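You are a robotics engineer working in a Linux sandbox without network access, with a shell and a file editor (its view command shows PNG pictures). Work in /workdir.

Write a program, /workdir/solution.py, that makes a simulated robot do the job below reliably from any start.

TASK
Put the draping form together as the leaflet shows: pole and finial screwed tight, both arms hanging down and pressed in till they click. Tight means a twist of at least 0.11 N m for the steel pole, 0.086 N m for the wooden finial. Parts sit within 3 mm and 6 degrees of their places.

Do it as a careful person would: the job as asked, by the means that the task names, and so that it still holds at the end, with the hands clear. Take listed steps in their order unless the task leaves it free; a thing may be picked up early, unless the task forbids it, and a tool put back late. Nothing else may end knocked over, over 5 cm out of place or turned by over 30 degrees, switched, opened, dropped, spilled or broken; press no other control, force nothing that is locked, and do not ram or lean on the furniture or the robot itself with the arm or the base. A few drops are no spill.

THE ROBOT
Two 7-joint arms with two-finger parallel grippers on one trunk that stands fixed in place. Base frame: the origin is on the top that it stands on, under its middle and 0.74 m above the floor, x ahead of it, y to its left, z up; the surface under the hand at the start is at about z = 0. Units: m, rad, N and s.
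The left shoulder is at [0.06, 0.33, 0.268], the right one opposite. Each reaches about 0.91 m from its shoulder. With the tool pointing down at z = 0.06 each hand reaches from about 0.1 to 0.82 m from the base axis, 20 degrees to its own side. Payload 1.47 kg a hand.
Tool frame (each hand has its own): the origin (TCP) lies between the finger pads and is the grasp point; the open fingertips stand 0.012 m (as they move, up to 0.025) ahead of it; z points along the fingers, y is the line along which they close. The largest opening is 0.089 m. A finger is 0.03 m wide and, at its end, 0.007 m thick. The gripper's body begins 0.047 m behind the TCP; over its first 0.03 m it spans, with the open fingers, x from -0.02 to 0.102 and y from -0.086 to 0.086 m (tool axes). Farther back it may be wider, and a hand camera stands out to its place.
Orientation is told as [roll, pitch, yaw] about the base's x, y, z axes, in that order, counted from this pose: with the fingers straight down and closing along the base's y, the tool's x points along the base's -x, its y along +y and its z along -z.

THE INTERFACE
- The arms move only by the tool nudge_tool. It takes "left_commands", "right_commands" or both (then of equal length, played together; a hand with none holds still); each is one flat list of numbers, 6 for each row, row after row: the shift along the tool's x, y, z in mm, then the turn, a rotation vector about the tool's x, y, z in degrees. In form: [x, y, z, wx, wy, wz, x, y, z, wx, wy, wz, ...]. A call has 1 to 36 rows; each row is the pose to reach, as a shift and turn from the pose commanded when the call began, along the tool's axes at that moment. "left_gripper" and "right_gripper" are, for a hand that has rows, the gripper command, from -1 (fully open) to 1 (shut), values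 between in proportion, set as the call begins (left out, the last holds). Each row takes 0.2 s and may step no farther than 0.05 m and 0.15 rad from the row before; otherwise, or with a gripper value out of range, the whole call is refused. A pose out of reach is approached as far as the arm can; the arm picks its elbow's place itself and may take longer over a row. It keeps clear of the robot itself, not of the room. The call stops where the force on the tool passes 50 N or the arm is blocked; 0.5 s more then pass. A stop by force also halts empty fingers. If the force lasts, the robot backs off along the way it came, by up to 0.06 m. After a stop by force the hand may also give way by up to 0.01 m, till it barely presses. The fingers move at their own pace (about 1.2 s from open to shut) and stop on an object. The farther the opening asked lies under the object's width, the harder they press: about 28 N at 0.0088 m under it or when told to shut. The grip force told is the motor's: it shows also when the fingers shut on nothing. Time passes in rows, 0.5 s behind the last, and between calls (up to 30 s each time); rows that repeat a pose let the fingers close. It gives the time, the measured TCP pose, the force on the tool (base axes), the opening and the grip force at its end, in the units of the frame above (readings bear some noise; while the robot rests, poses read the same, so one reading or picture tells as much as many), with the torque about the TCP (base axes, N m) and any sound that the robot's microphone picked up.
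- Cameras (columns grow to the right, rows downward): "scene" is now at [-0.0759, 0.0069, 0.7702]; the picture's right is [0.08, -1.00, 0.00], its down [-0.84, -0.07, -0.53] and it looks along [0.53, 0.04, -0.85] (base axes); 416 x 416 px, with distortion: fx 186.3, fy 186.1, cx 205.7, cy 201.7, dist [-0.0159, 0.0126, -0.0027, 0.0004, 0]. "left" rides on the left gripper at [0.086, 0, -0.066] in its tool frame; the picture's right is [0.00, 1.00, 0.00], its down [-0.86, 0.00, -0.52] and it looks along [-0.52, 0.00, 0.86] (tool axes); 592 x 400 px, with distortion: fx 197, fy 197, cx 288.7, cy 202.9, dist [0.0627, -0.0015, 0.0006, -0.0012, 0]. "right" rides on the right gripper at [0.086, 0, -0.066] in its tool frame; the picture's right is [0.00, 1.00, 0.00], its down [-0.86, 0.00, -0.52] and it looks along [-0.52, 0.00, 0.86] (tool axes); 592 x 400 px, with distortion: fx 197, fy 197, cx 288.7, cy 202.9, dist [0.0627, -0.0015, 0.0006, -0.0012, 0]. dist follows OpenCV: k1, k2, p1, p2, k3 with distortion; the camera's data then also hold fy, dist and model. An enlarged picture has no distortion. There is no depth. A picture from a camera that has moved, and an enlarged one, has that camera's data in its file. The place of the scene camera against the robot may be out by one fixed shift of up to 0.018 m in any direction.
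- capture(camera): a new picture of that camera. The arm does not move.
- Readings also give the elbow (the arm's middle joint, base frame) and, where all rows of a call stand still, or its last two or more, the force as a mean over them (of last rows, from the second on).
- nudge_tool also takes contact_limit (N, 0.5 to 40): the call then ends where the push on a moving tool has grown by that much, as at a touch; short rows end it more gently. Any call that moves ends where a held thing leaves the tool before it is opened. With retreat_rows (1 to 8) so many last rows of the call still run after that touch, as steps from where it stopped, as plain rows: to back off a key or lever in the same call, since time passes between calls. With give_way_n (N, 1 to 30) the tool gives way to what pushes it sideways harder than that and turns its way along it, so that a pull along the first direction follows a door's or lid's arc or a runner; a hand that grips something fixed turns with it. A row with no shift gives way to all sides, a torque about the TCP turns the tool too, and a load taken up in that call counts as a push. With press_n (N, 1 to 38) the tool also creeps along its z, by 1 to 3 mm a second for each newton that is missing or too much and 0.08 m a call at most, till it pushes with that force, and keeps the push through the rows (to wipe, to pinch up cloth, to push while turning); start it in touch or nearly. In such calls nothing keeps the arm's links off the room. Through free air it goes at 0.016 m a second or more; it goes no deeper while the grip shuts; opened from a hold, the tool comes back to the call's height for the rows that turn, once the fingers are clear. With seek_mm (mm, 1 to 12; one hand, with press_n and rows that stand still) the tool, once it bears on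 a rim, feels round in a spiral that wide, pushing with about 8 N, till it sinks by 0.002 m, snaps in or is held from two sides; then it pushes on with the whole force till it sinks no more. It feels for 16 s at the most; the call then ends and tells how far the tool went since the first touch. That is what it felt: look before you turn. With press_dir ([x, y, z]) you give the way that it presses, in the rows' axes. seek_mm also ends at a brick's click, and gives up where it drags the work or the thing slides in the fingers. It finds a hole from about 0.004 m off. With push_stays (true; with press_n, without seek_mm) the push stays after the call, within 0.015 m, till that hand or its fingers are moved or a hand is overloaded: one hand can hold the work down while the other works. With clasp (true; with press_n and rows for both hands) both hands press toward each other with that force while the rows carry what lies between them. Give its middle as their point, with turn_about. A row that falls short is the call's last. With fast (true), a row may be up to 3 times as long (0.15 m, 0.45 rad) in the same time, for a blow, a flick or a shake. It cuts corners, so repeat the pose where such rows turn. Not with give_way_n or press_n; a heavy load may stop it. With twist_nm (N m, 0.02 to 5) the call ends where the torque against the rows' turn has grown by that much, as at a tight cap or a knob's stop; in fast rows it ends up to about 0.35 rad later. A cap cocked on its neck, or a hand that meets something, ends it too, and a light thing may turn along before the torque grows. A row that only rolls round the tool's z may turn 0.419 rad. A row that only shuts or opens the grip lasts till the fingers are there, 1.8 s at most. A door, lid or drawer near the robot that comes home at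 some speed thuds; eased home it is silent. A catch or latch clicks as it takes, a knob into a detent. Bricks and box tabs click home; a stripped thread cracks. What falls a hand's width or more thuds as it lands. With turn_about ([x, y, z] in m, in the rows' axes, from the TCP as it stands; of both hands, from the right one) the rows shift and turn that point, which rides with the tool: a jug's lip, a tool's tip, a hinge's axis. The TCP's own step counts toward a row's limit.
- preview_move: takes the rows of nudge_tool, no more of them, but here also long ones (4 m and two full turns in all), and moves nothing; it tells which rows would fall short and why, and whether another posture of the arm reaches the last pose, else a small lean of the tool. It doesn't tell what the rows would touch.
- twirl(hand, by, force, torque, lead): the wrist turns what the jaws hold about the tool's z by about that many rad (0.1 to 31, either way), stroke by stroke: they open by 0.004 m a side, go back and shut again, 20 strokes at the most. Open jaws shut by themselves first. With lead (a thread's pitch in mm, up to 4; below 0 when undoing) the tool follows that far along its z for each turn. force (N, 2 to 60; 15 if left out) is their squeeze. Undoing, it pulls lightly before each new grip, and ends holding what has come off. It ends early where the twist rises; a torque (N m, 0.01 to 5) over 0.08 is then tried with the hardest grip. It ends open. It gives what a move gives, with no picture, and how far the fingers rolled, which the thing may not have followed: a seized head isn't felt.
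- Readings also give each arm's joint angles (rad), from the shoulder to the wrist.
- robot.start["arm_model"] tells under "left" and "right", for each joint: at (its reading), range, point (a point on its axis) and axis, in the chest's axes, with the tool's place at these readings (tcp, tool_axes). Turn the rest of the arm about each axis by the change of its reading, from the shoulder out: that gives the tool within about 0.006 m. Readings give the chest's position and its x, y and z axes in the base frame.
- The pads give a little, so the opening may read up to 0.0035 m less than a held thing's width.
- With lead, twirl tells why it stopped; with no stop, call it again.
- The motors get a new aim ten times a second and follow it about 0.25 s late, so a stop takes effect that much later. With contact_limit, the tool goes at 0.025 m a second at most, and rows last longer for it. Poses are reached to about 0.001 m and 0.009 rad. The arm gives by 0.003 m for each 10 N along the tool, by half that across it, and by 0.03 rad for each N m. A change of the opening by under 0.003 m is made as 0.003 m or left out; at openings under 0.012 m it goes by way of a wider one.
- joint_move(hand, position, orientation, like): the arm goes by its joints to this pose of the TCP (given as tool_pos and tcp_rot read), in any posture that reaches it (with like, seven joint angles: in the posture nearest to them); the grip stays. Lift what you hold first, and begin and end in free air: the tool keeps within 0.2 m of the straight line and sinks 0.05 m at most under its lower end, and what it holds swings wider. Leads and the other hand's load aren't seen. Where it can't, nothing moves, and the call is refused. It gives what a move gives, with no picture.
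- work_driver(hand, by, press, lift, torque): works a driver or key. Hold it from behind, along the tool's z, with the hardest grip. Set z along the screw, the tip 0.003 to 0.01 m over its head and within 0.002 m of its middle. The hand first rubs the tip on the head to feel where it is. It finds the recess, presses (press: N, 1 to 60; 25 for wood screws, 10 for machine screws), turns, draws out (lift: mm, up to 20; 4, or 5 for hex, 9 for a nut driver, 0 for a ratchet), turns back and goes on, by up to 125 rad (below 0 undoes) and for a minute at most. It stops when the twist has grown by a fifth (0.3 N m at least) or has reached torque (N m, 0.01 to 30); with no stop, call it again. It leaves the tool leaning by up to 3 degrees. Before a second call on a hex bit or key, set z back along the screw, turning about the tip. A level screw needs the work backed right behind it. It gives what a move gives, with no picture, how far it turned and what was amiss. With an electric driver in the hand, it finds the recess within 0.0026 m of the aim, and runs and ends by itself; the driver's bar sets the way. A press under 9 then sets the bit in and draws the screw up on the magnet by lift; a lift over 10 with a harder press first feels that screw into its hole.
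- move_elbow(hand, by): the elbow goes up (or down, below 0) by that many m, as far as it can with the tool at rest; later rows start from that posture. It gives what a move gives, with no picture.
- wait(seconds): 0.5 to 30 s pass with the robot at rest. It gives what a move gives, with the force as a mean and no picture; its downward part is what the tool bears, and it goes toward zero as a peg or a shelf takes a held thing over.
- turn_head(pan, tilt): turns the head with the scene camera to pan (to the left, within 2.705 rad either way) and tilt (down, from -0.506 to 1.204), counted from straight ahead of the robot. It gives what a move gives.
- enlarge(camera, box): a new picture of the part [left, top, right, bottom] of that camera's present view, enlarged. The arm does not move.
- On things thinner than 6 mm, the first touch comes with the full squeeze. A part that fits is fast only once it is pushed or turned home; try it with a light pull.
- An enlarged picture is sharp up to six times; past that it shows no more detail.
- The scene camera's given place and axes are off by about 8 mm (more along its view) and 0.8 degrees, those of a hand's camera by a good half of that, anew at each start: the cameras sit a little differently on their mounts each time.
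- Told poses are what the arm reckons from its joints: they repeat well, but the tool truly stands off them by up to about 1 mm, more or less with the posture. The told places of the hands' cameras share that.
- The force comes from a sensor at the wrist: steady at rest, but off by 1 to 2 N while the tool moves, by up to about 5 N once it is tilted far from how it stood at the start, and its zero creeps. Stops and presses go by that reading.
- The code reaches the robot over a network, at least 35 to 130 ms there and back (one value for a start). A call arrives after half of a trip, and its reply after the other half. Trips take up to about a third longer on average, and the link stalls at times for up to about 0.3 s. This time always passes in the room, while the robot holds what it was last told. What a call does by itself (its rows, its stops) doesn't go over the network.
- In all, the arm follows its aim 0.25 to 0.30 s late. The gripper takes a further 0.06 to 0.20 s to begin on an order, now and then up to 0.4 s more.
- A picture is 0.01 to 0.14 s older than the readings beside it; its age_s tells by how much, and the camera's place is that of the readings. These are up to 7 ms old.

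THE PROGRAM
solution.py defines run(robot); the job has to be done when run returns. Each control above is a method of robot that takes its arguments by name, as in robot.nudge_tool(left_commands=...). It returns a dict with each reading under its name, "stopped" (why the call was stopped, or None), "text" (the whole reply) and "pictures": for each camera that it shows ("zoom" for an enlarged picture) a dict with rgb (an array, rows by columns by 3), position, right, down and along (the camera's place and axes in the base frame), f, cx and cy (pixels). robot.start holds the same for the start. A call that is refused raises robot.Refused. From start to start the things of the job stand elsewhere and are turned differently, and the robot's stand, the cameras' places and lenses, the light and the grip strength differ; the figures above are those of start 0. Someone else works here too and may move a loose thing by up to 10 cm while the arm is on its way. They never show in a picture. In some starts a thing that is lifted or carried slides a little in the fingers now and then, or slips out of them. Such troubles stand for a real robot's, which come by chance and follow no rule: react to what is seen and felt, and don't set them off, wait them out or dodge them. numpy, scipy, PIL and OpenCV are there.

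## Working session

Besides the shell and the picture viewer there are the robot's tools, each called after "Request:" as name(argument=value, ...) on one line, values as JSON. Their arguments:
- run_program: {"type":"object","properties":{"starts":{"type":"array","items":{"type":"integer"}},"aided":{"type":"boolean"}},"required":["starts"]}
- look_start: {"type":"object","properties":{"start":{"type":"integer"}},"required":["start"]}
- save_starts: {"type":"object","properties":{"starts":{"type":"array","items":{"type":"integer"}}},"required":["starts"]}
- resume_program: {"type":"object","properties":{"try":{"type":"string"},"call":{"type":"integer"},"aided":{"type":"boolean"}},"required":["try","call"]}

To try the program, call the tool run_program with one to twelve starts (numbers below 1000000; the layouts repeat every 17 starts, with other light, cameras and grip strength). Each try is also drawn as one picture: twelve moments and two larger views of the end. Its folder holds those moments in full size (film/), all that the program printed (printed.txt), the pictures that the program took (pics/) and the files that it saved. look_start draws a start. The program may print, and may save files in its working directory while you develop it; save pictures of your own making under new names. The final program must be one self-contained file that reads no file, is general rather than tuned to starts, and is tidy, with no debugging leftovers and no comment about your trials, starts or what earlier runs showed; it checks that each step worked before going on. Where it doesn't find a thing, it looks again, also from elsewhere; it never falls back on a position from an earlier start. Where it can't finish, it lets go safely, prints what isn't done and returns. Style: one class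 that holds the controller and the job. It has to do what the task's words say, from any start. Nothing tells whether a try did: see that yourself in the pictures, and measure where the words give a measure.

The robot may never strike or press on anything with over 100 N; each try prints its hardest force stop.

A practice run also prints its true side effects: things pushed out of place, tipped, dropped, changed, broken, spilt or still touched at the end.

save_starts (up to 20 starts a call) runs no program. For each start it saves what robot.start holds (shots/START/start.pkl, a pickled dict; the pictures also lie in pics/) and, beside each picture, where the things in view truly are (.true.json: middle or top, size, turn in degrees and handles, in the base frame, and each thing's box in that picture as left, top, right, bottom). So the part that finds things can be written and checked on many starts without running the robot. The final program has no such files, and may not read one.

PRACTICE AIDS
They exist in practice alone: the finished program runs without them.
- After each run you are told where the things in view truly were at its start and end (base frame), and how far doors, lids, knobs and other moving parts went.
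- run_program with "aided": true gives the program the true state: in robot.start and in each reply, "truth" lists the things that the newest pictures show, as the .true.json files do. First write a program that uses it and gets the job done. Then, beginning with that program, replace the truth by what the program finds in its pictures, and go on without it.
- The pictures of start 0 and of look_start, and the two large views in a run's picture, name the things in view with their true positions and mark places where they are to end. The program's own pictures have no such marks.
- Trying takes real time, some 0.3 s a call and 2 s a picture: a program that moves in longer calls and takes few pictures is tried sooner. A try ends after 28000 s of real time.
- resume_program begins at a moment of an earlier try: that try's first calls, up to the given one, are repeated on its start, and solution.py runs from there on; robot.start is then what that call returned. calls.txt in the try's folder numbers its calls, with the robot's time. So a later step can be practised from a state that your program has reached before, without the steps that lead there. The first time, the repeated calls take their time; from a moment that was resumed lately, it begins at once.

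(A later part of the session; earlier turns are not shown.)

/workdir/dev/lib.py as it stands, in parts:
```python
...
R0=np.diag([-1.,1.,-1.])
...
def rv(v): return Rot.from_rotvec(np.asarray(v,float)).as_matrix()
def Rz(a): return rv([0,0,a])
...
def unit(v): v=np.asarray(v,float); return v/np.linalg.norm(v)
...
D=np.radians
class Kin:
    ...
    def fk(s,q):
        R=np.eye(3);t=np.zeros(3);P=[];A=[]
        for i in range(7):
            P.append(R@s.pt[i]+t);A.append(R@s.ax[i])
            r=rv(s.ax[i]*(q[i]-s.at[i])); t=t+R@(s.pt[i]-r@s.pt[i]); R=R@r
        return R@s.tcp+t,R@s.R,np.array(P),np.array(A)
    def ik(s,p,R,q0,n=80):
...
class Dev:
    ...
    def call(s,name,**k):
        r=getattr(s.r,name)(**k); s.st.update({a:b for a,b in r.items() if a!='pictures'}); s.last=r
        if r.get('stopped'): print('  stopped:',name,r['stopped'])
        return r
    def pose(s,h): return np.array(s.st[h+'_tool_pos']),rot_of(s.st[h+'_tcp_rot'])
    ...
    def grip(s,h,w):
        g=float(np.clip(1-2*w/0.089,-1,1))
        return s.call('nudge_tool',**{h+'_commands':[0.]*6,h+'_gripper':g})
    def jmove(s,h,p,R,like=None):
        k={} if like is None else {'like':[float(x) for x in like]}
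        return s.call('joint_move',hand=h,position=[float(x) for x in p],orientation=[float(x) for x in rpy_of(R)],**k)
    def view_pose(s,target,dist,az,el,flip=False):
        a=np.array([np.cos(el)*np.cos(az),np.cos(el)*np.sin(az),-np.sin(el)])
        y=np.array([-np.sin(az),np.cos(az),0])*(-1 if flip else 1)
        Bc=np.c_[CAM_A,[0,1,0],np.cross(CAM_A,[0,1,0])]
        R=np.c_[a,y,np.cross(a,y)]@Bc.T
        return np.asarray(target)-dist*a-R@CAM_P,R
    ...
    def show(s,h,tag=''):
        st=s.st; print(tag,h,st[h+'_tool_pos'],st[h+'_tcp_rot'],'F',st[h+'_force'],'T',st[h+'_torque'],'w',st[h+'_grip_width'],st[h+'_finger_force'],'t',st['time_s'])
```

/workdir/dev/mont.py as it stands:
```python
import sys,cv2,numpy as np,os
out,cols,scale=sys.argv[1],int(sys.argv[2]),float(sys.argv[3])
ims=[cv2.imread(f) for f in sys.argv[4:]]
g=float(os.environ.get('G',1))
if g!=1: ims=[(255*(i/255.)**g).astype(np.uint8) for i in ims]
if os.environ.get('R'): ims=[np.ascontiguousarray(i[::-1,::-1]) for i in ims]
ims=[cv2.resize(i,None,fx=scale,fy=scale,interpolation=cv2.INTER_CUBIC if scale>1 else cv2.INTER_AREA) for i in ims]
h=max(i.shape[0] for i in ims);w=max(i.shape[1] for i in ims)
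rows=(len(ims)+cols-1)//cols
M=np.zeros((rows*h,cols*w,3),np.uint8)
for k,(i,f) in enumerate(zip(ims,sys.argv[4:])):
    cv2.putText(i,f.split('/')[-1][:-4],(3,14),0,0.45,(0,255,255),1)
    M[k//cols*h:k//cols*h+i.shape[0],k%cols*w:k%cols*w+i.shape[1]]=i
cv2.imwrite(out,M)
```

View /workdir/runs/005_start15/film.png

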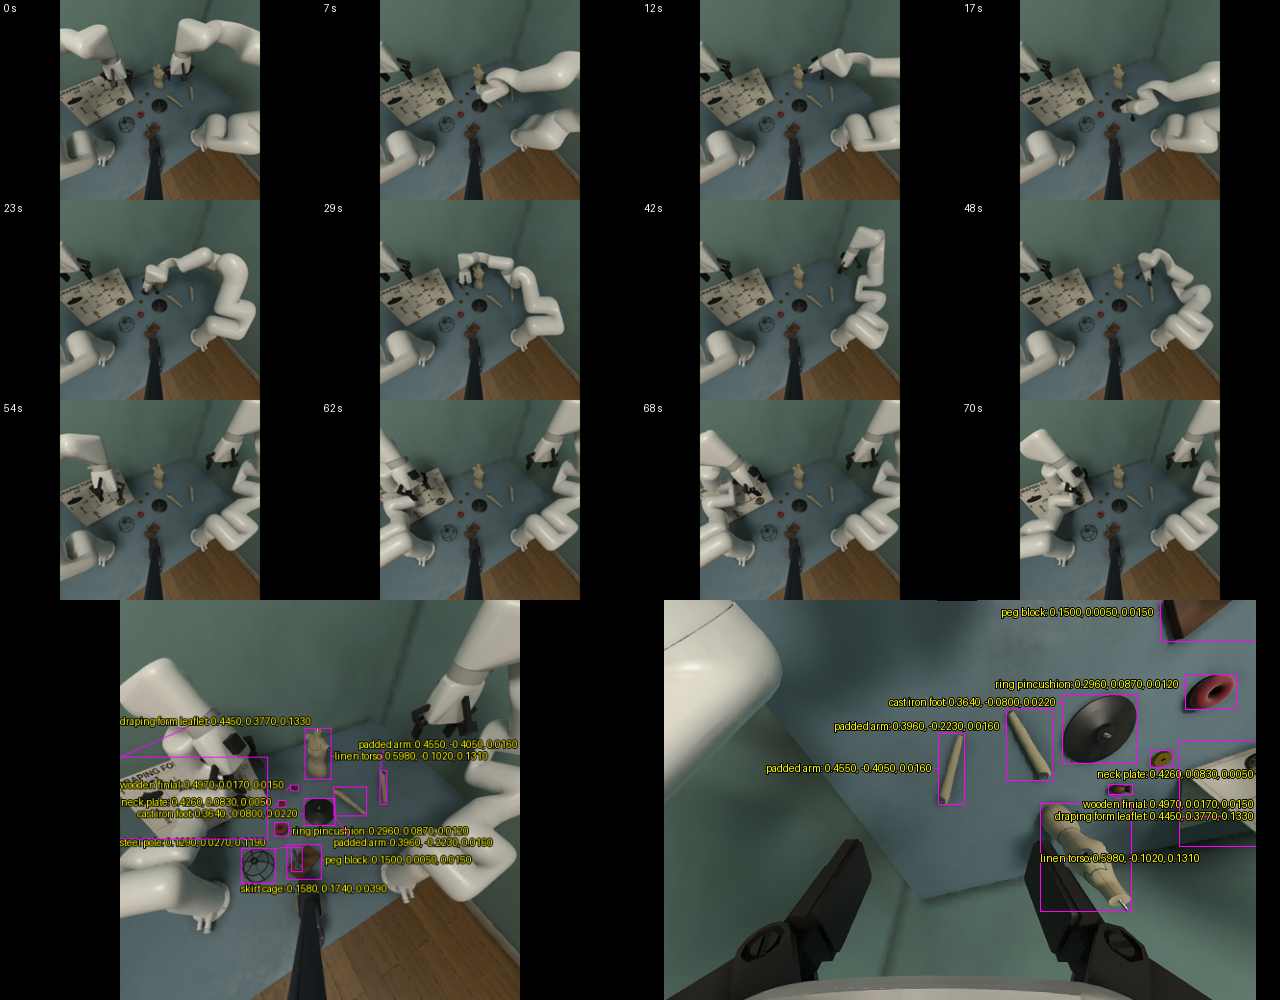

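```bash
cd /workdir; cat > dev/e3.py <<'E'
def run(robot):
    d=Dev(robot); log=[]
    def go(h,p,R):
        best=None
        rng=np.random.default_rng(0)
        for i in range(12):
            q=d.kin[h].ik(np.array(p),R,d.q(h)+rng.normal(0,.5,7)*(i>0))
            if q is not None and (best is None or np.abs(q-d.q(h)).sum()<np.abs(best-d.q(h)).sum()): best=q
        t=d.st['time_s']
        try: r=d.jmove(h,p,R,best)
        except robot.Refused as e: print('refused',e); return
        print(h,np.round(best,2),np.round(d.q(h)-best,3),round(d.st['time_s']-t,1),np.round(d.pose(h)[0]-p,4))
    def snap(cam):
        pic=d.call('capture',camera=cam)['pictures'][cam]; log.append((cam,pic,d.q('left'),d.q('right'),d.pose('left'),d.pose('right'),d.st['left_grip_width']))
    def zoom(pt,rad):
        pic=d.zoom('right',pt,rad); log.append(('zoom',pic,d.q('left'),d.q('right'),d.pose('left'),d.pose('right'),d.st['left_grip_width']))
    P=np.array([0.33,0.15,0.42])
    go('left',P,R0); print(d.last['text'][:300])
    p,R=d.view_pose(P+[0,0,.1],0.4,D(90),0); go('right',p,R)
    zoom(P+[0,0,.1],0.15); snap('right'); snap('scene')
    go('left',P,Rz(D(90))@R0); zoom(P+[0,0,.1],0.15); snap('scene')
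    d.grip('left',0.025); zoom(P+[0,0,.1],0.15); zoom(P+[0,0,.03],0.06); d.show('left')
    d.grip('left',0.05); zoom(P+[0,0,.03],0.06); d.show('left')
    go('left',P,R0); zoom(P+[0,0,.03],0.06)
    go('left',P,Rz(D(-90))@R0); zoom(P+[0,0,.1],0.15); snap('right'); snap('scene')
    pickle.dump(log,open('log.pkl','wb'))
E
cat dev/lib.py dev/e3.py > solution.py
```

```text
(no output)
```

Request:
run_program(starts=[15], aided=true)

```text
start 15: the program ran to its end; ended at 18 s after 19 calls; force stops 0; side effects: none; picture: runs/006_start15/film.png
truly, at the start (base frame, m): cast iron foot middle [0.364, -0.08, 0.022], turned 131.0 degrees; ring pincushion middle [0.296, 0.087, 0.012], turned -165.0 degrees; skirt cage middle [0.222, 0.196, 0.039], turned -37.0 degrees; linen torso middle [0.598, -0.102, 0.131], turned -141.0 degrees; neck plate middle [0.426, 0.083, 0.005], turned -93.0 degrees; steel pole middle [0.129, 0.027, 0.119], turned -45.0 degrees; wooden finial middle [0.497, 0.017, 0.015], turned -47.0 degrees; padded arm middle [0.455, -0.405, 0.016], turned 77.0 degrees; padded arm middle [0.396, -0.223, 0.016], turned 129.0 degrees; draping form leaflet middle [0.434, 0.37, 0.133], turned -60.0 degrees; peg block middle [0.15, 0.005, 0.015], turned -45.0 degrees
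truly, at the end (base frame, m): cast iron foot middle [0.364, -0.08, 0.022], turned 131.0 degrees; ring pincushion middle [0.296, 0.087, 0.012], turned -165.0 degrees; skirt cage middle [0.222, 0.196, 0.039], turned -37.0 degrees; linen torso middle [0.598, -0.102, 0.131], turned -141.0 degrees; neck plate middle [0.426, 0.083, 0.005], turned -93.0 degrees; steel pole middle [0.129, 0.027, 0.119], turned -45.0 degrees; wooden finial middle [0.497, 0.017, 0.015], turned -47.0 degrees; padded arm middle [0.455, -0.405, 0.016], turned 77.0 degrees; padded arm middle [0.396, -0.223, 0.016], turned 129.0 degrees; draping form leaflet middle [0.434, 0.37, 0.133], turned -60.0 degrees
left [ 1.11 -0.51 -0.35  1.92 -0.17  1.7  -2.36] [-0.011  0.     0.007  0.     0.003 -0.003 -0.005] 1.1 [0.0002 0.     0.0005]
time_s: 1.1
left_tool_pos: [0.3302, 0.15, 0.4205]
left_tcp_rot: [-0.002, -0.002, 0.0]
left_force: [0.3, 0.3, 0.0]
left_torque: [-0.04, 0.04, -0.01]
left_grip_width: 0.0888
left_finger_force: 0.1
left_joint angles: [1.096, -0.506, -0.34, 1.925, -0.164, 1.693, -2.367]
left_elbow: [0.0309, 0.4261, 0.54
right [ 2.59 -1.7  -0.23  1.98 -1.03  1.78 -3.  ] [-1.525  1.499 -0.704 -0.488 -1.266 -3.362  1.66 ] 4.9 [-0.0007 -0.0003  0.0002]
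left [ 1.15 -0.51 -0.37  1.92 -0.18  1.7  -0.77] [-0.055  0.011  0.034 -0.001  0.02  -0.004 -0.023] 3.0 [ 0.0002  0.0002 -0.0001]
 left [0.3302, 0.1501, 0.4198] [0.0, 0.0, 1.569] F [-0.2, -0.1, 0.0] T [0.01, -0.05, 0.0] w 0.0248 0.1 t 11.0
 left [0.3302, 0.1501, 0.4198] [0.0, 0.0, 1.569] F [-0.3, 0.0, 0.2] T [-0.01, -0.06, 0.0] w 0.0497 0.2 t 12.7
left [ 1.09 -0.5  -0.34  1.92 -0.16  1.69 -2.37] [-0.018  0.004  0.01   0.002  0.007 -0.003 -0.007] 2.7 [ 0.0005  0.0004 -0.0004]
left [ 2.62 -1.29 -0.61  1.8  -0.89  2.36 -3.  ] [-0.048  0.034 -0.025  0.004  0.021 -0.043 -0.04 ] 2.7 [ 0.0006 -0.0006  0.0001]
```

```bash
cd /workdir; ls runs/006_start15; G=0.7 python3 dev/mont.py dev/a.png 3 0.85 $(ls runs/006_start15/pics/*.png | tail -n +4)
```

```text
calls.txt
film
film.png
log.pkl
pics
printed.txt
solution.py
```

View /workdir/dev/a.png

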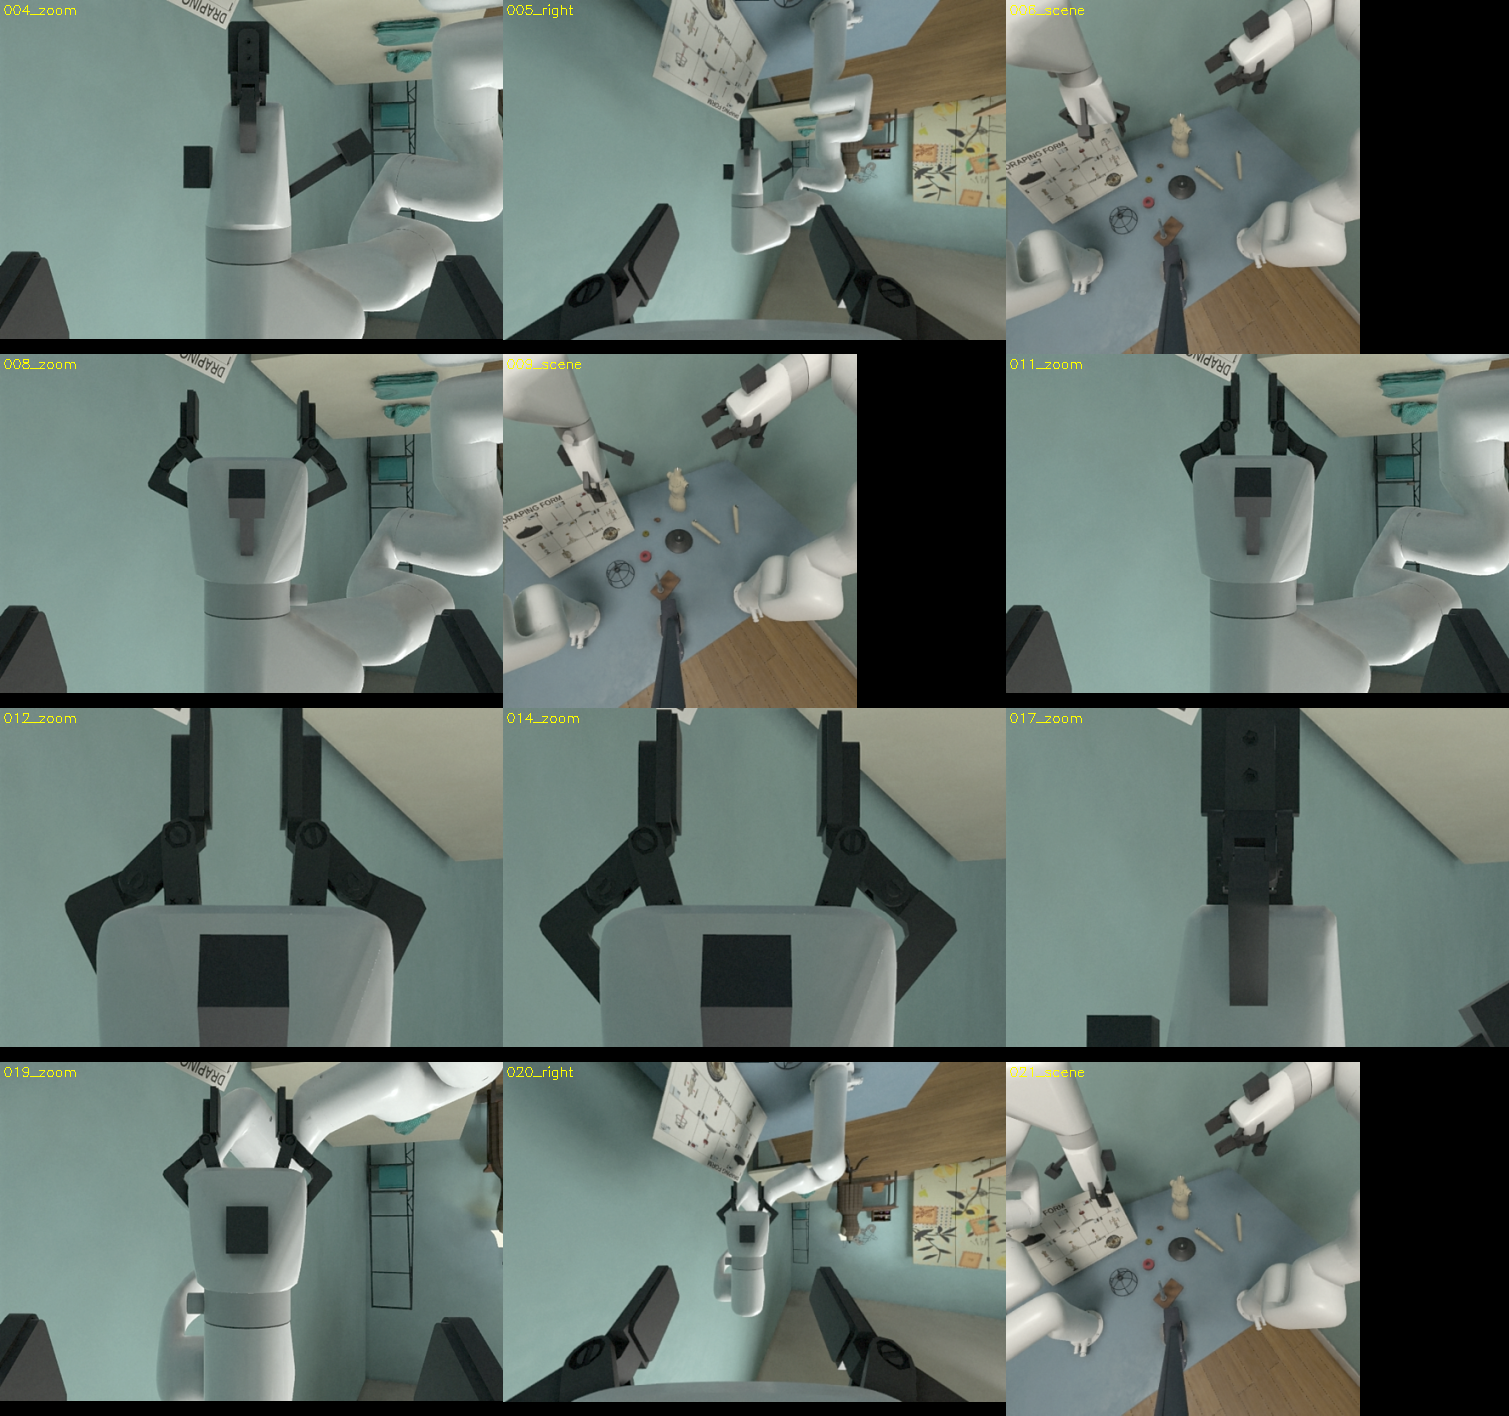

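```bash
cd /workdir; cat > dev/spheres.py <<'E'
import sys,pickle,numpy as np,cv2
sys.path.insert(0,'dev')
from lib import *
LINKS=[(0,0,0,-.24,.062),(0,0,0,-.16,.052),(1,0,0,-.08,.052),(1,0,0,0,.06),
(2,0,.075,0,.06),(2,0,.08,.07,.052),(2,0,.045,.12,.052),(2,0,0,.16,.052),
(3,.005,0,.22,.05),(3,.0525,-.01,.293,.056),
(4,.0525,-.075,.293,.05),(4,.015,-.07,.345,.048),(4,-.015,-.04,.39,.048),(4,-.025,0,.43,.047),
(5,-.025,0,.49,.045),(5,-.025,-.025,.55,.042),(5,-.025,-.055,.595,.036),(5,-.025,-.055,.6355,.04),
(6,-.025,.0,.6355,.045),(6,-.065,.0,.655,.048),(6,-.101,0,.64,.045),(6,-.101,0,.695,.043)]
def cent(k,q):
    p,R,P,A=k.fk(np.zeros(7)); Rs=[np.eye(3)];ts=[np.zeros(3)]
    for i in range(7):
        r=rv(A[i]*q[i]); ts.append(ts[-1]+Rs[-1]@(P[i]-r@P[i])); Rs.append(Rs[-1]@r)
    return [(Rs[l]@(P[0]+np.array(c))+ts[l],r) for l,*c,r in LINKS]
def draw(pic,ks,qs,sc=1.5):
    im=cv2.resize(pic['rgb'][:,:,::-1],None,fx=sc,fy=sc); im=(255*(im/255.)**.7).astype(np.uint8)
    for k,q in zip(ks,qs):
      for c,r in cent(k,q):
        n=unit(c-pic['position']); u=unit(np.cross(n,[.1,.2,1])); w=np.cross(n,u); a=np.linspace(0,6.3,24)
        v=c+r*(np.outer(np.cos(a),u)+np.outer(np.sin(a),w))-pic['position']; z=v@pic['along']
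        if z.min()<.05: continue
        uv=np.c_[pic['cx']+pic['f']*(v@pic['right'])/z,pic['cy']+pic['f']*(v@pic['down'])/z]*sc
        cv2.polylines(im,[uv.astype(np.int32)],True,(0,0,255),1)
    return im
ims=[]
for s in (0,5,13):
    d=pickle.load(open(f'shots/{s}/start.pkl','rb'))
    ks=[Kin(d['arm_model'][h],np.array(d['chest position'])) for h in('left','right')]
    ims.append(draw(d['pictures']['scene'],ks,[d['left_joint angles'],d['right_joint angles']],1.25))
L=pickle.load(open('runs/006_start15/log.pkl','rb'))
b=[draw(l[1],ks[:1],l[2:3],1.3) for l in L if l[0]=='right']
a=np.hstack(ims);b=np.hstack(b);w=min(a.shape[1],b.shape[1])
cv2.imwrite('dev/a.png',np.vstack([a[:,:w],b[:,:w]]))
E
python3 dev/spheres.py
```

```text
(no output)
```

View /workdir/dev/a.png

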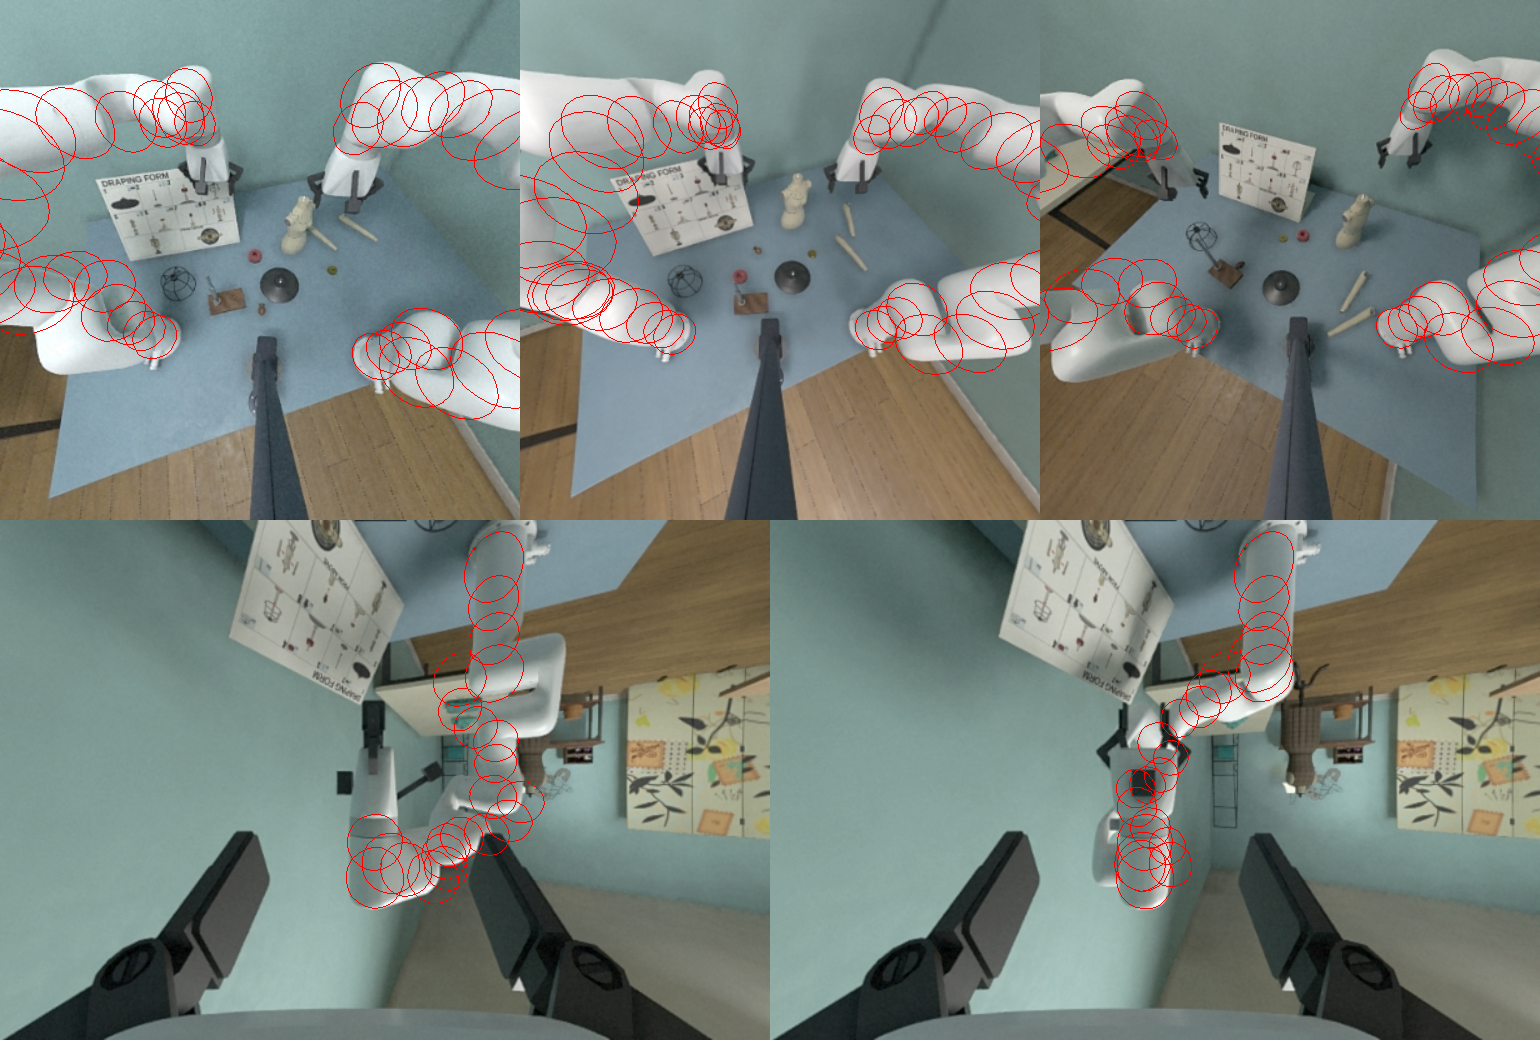

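```bash
cd /workdir; python3 - <<'E'
s=open('dev/spheres.py').read()
a=s.index('LINKS=');b=s.index('def cent')
s=s[:a]+'''LINKS=[(0,0,0,-.24,.062),(0,0,0,-.16,.052),(1,0,0,-.08,.052),(1,0,0,0,.06),(1,0,.05,0,.055),
(2,0,.11,0,.058),(2,0,.11,.06,.052),(2,0,.105,.125,.056),(2,0,.05,.135,.048),(2,0,0,.15,.052),
(3,.005,0,.22,.05),(3,.0525,0,.293,.058),
(4,.0525,-.075,.293,.056),(4,.015,-.08,.345,.05),(4,-.025,-.07,.39,.053),(4,-.025,0,.41,.052),
(5,-.025,0,.47,.048),(5,-.025,-.005,.525,.048),(5,-.025,-.05,.575,.04),(5,-.025,-.06,.6355,.042),
(6,-.025,.0,.6355,.047),(6,-.065,.0,.655,.05),(6,-.101,0,.635,.047),(6,-.101,0,.695,.043)]
'''+s[b:]
s=s.replace("P[0]+np.array(c))","P[0]+np.array(c)*[1,-np.sign(P[0][1]),1])").replace('(0,5,13)','(3,12,13)')
open('dev/spheres.py','w').write(s)
E
python3 dev/spheres.py
```

```text
(no output)
```

View /workdir/dev/a.png

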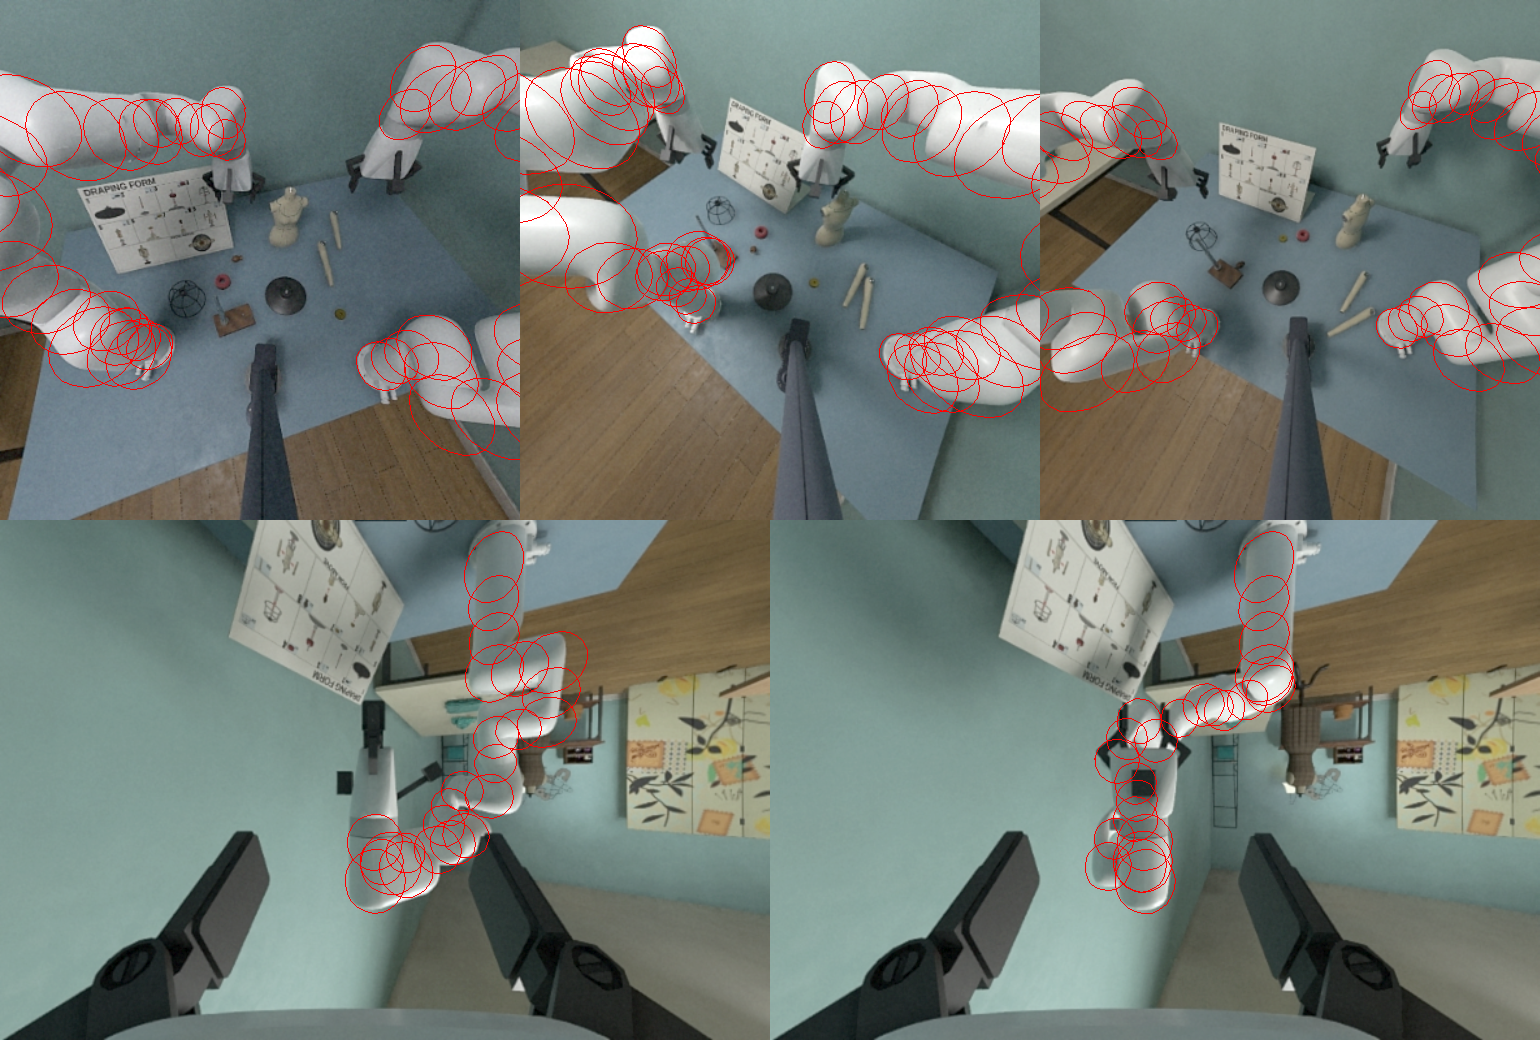

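```bash
cd /workdir; cat > dev/ortho.py <<'E'
import sys,pickle,json,numpy as np,cv2
ims=[]
for s in (0,1,4,10,13,15):
    d=pickle.load(open(f'shots/{s}/start.pkl','rb')); pic=d['pictures']['scene']
    xs=np.arange(1.1,-.4,-.004); ys=np.arange(1.0,-1.0,-.004)
    X,Y=np.meshgrid(xs,ys,indexing='ij'); v=np.stack([X,Y,0*X],-1)-pic['position']; z=v@pic['along']
    u=pic['cx']+pic['f']*(v@pic['right'])/z; w=pic['cy']+pic['f']*(v@pic['down'])/z
    im=cv2.remap(pic['rgb'][:,:,::-1],u.astype('f'),w.astype('f'),1); im=(255*(im/255.)**.7).astype(np.uint8)
    for g in np.arange(-1,1.1,.2):
        cv2.line(im,(0,int((1.1-g)/.004)),(500,int((1.1-g)/.004)),(0,255,255) if abs(g)<.01 else (90,90,90),1)
        cv2.line(im,(int((1-g)/.004),0),(int((1-g)/.004),500),(0,255,255) if abs(g)<.01 else (90,90,90),1)
    for t in json.load(open(f'shots/{s}/pics/000_scene.true.json'))['things']:
        b=cv2.boxPoints(((t['centre'][0]*1000,t['centre'][1]*1000),(t['size'][0]*1000,t['size'][1]*1000),t['yaw']))/1000
        cv2.polylines(im,[np.c_[(1-b[:,1])/.004,(1.1-b[:,0])/.004].astype(np.int32)],True,(0,0,255))
    ims.append(im)
cv2.imwrite('dev/a.png',np.vstack([np.hstack(ims[:3]),np.hstack(ims[3:])]))
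E
python3 dev/ortho.py
```

```text
(no output)
```

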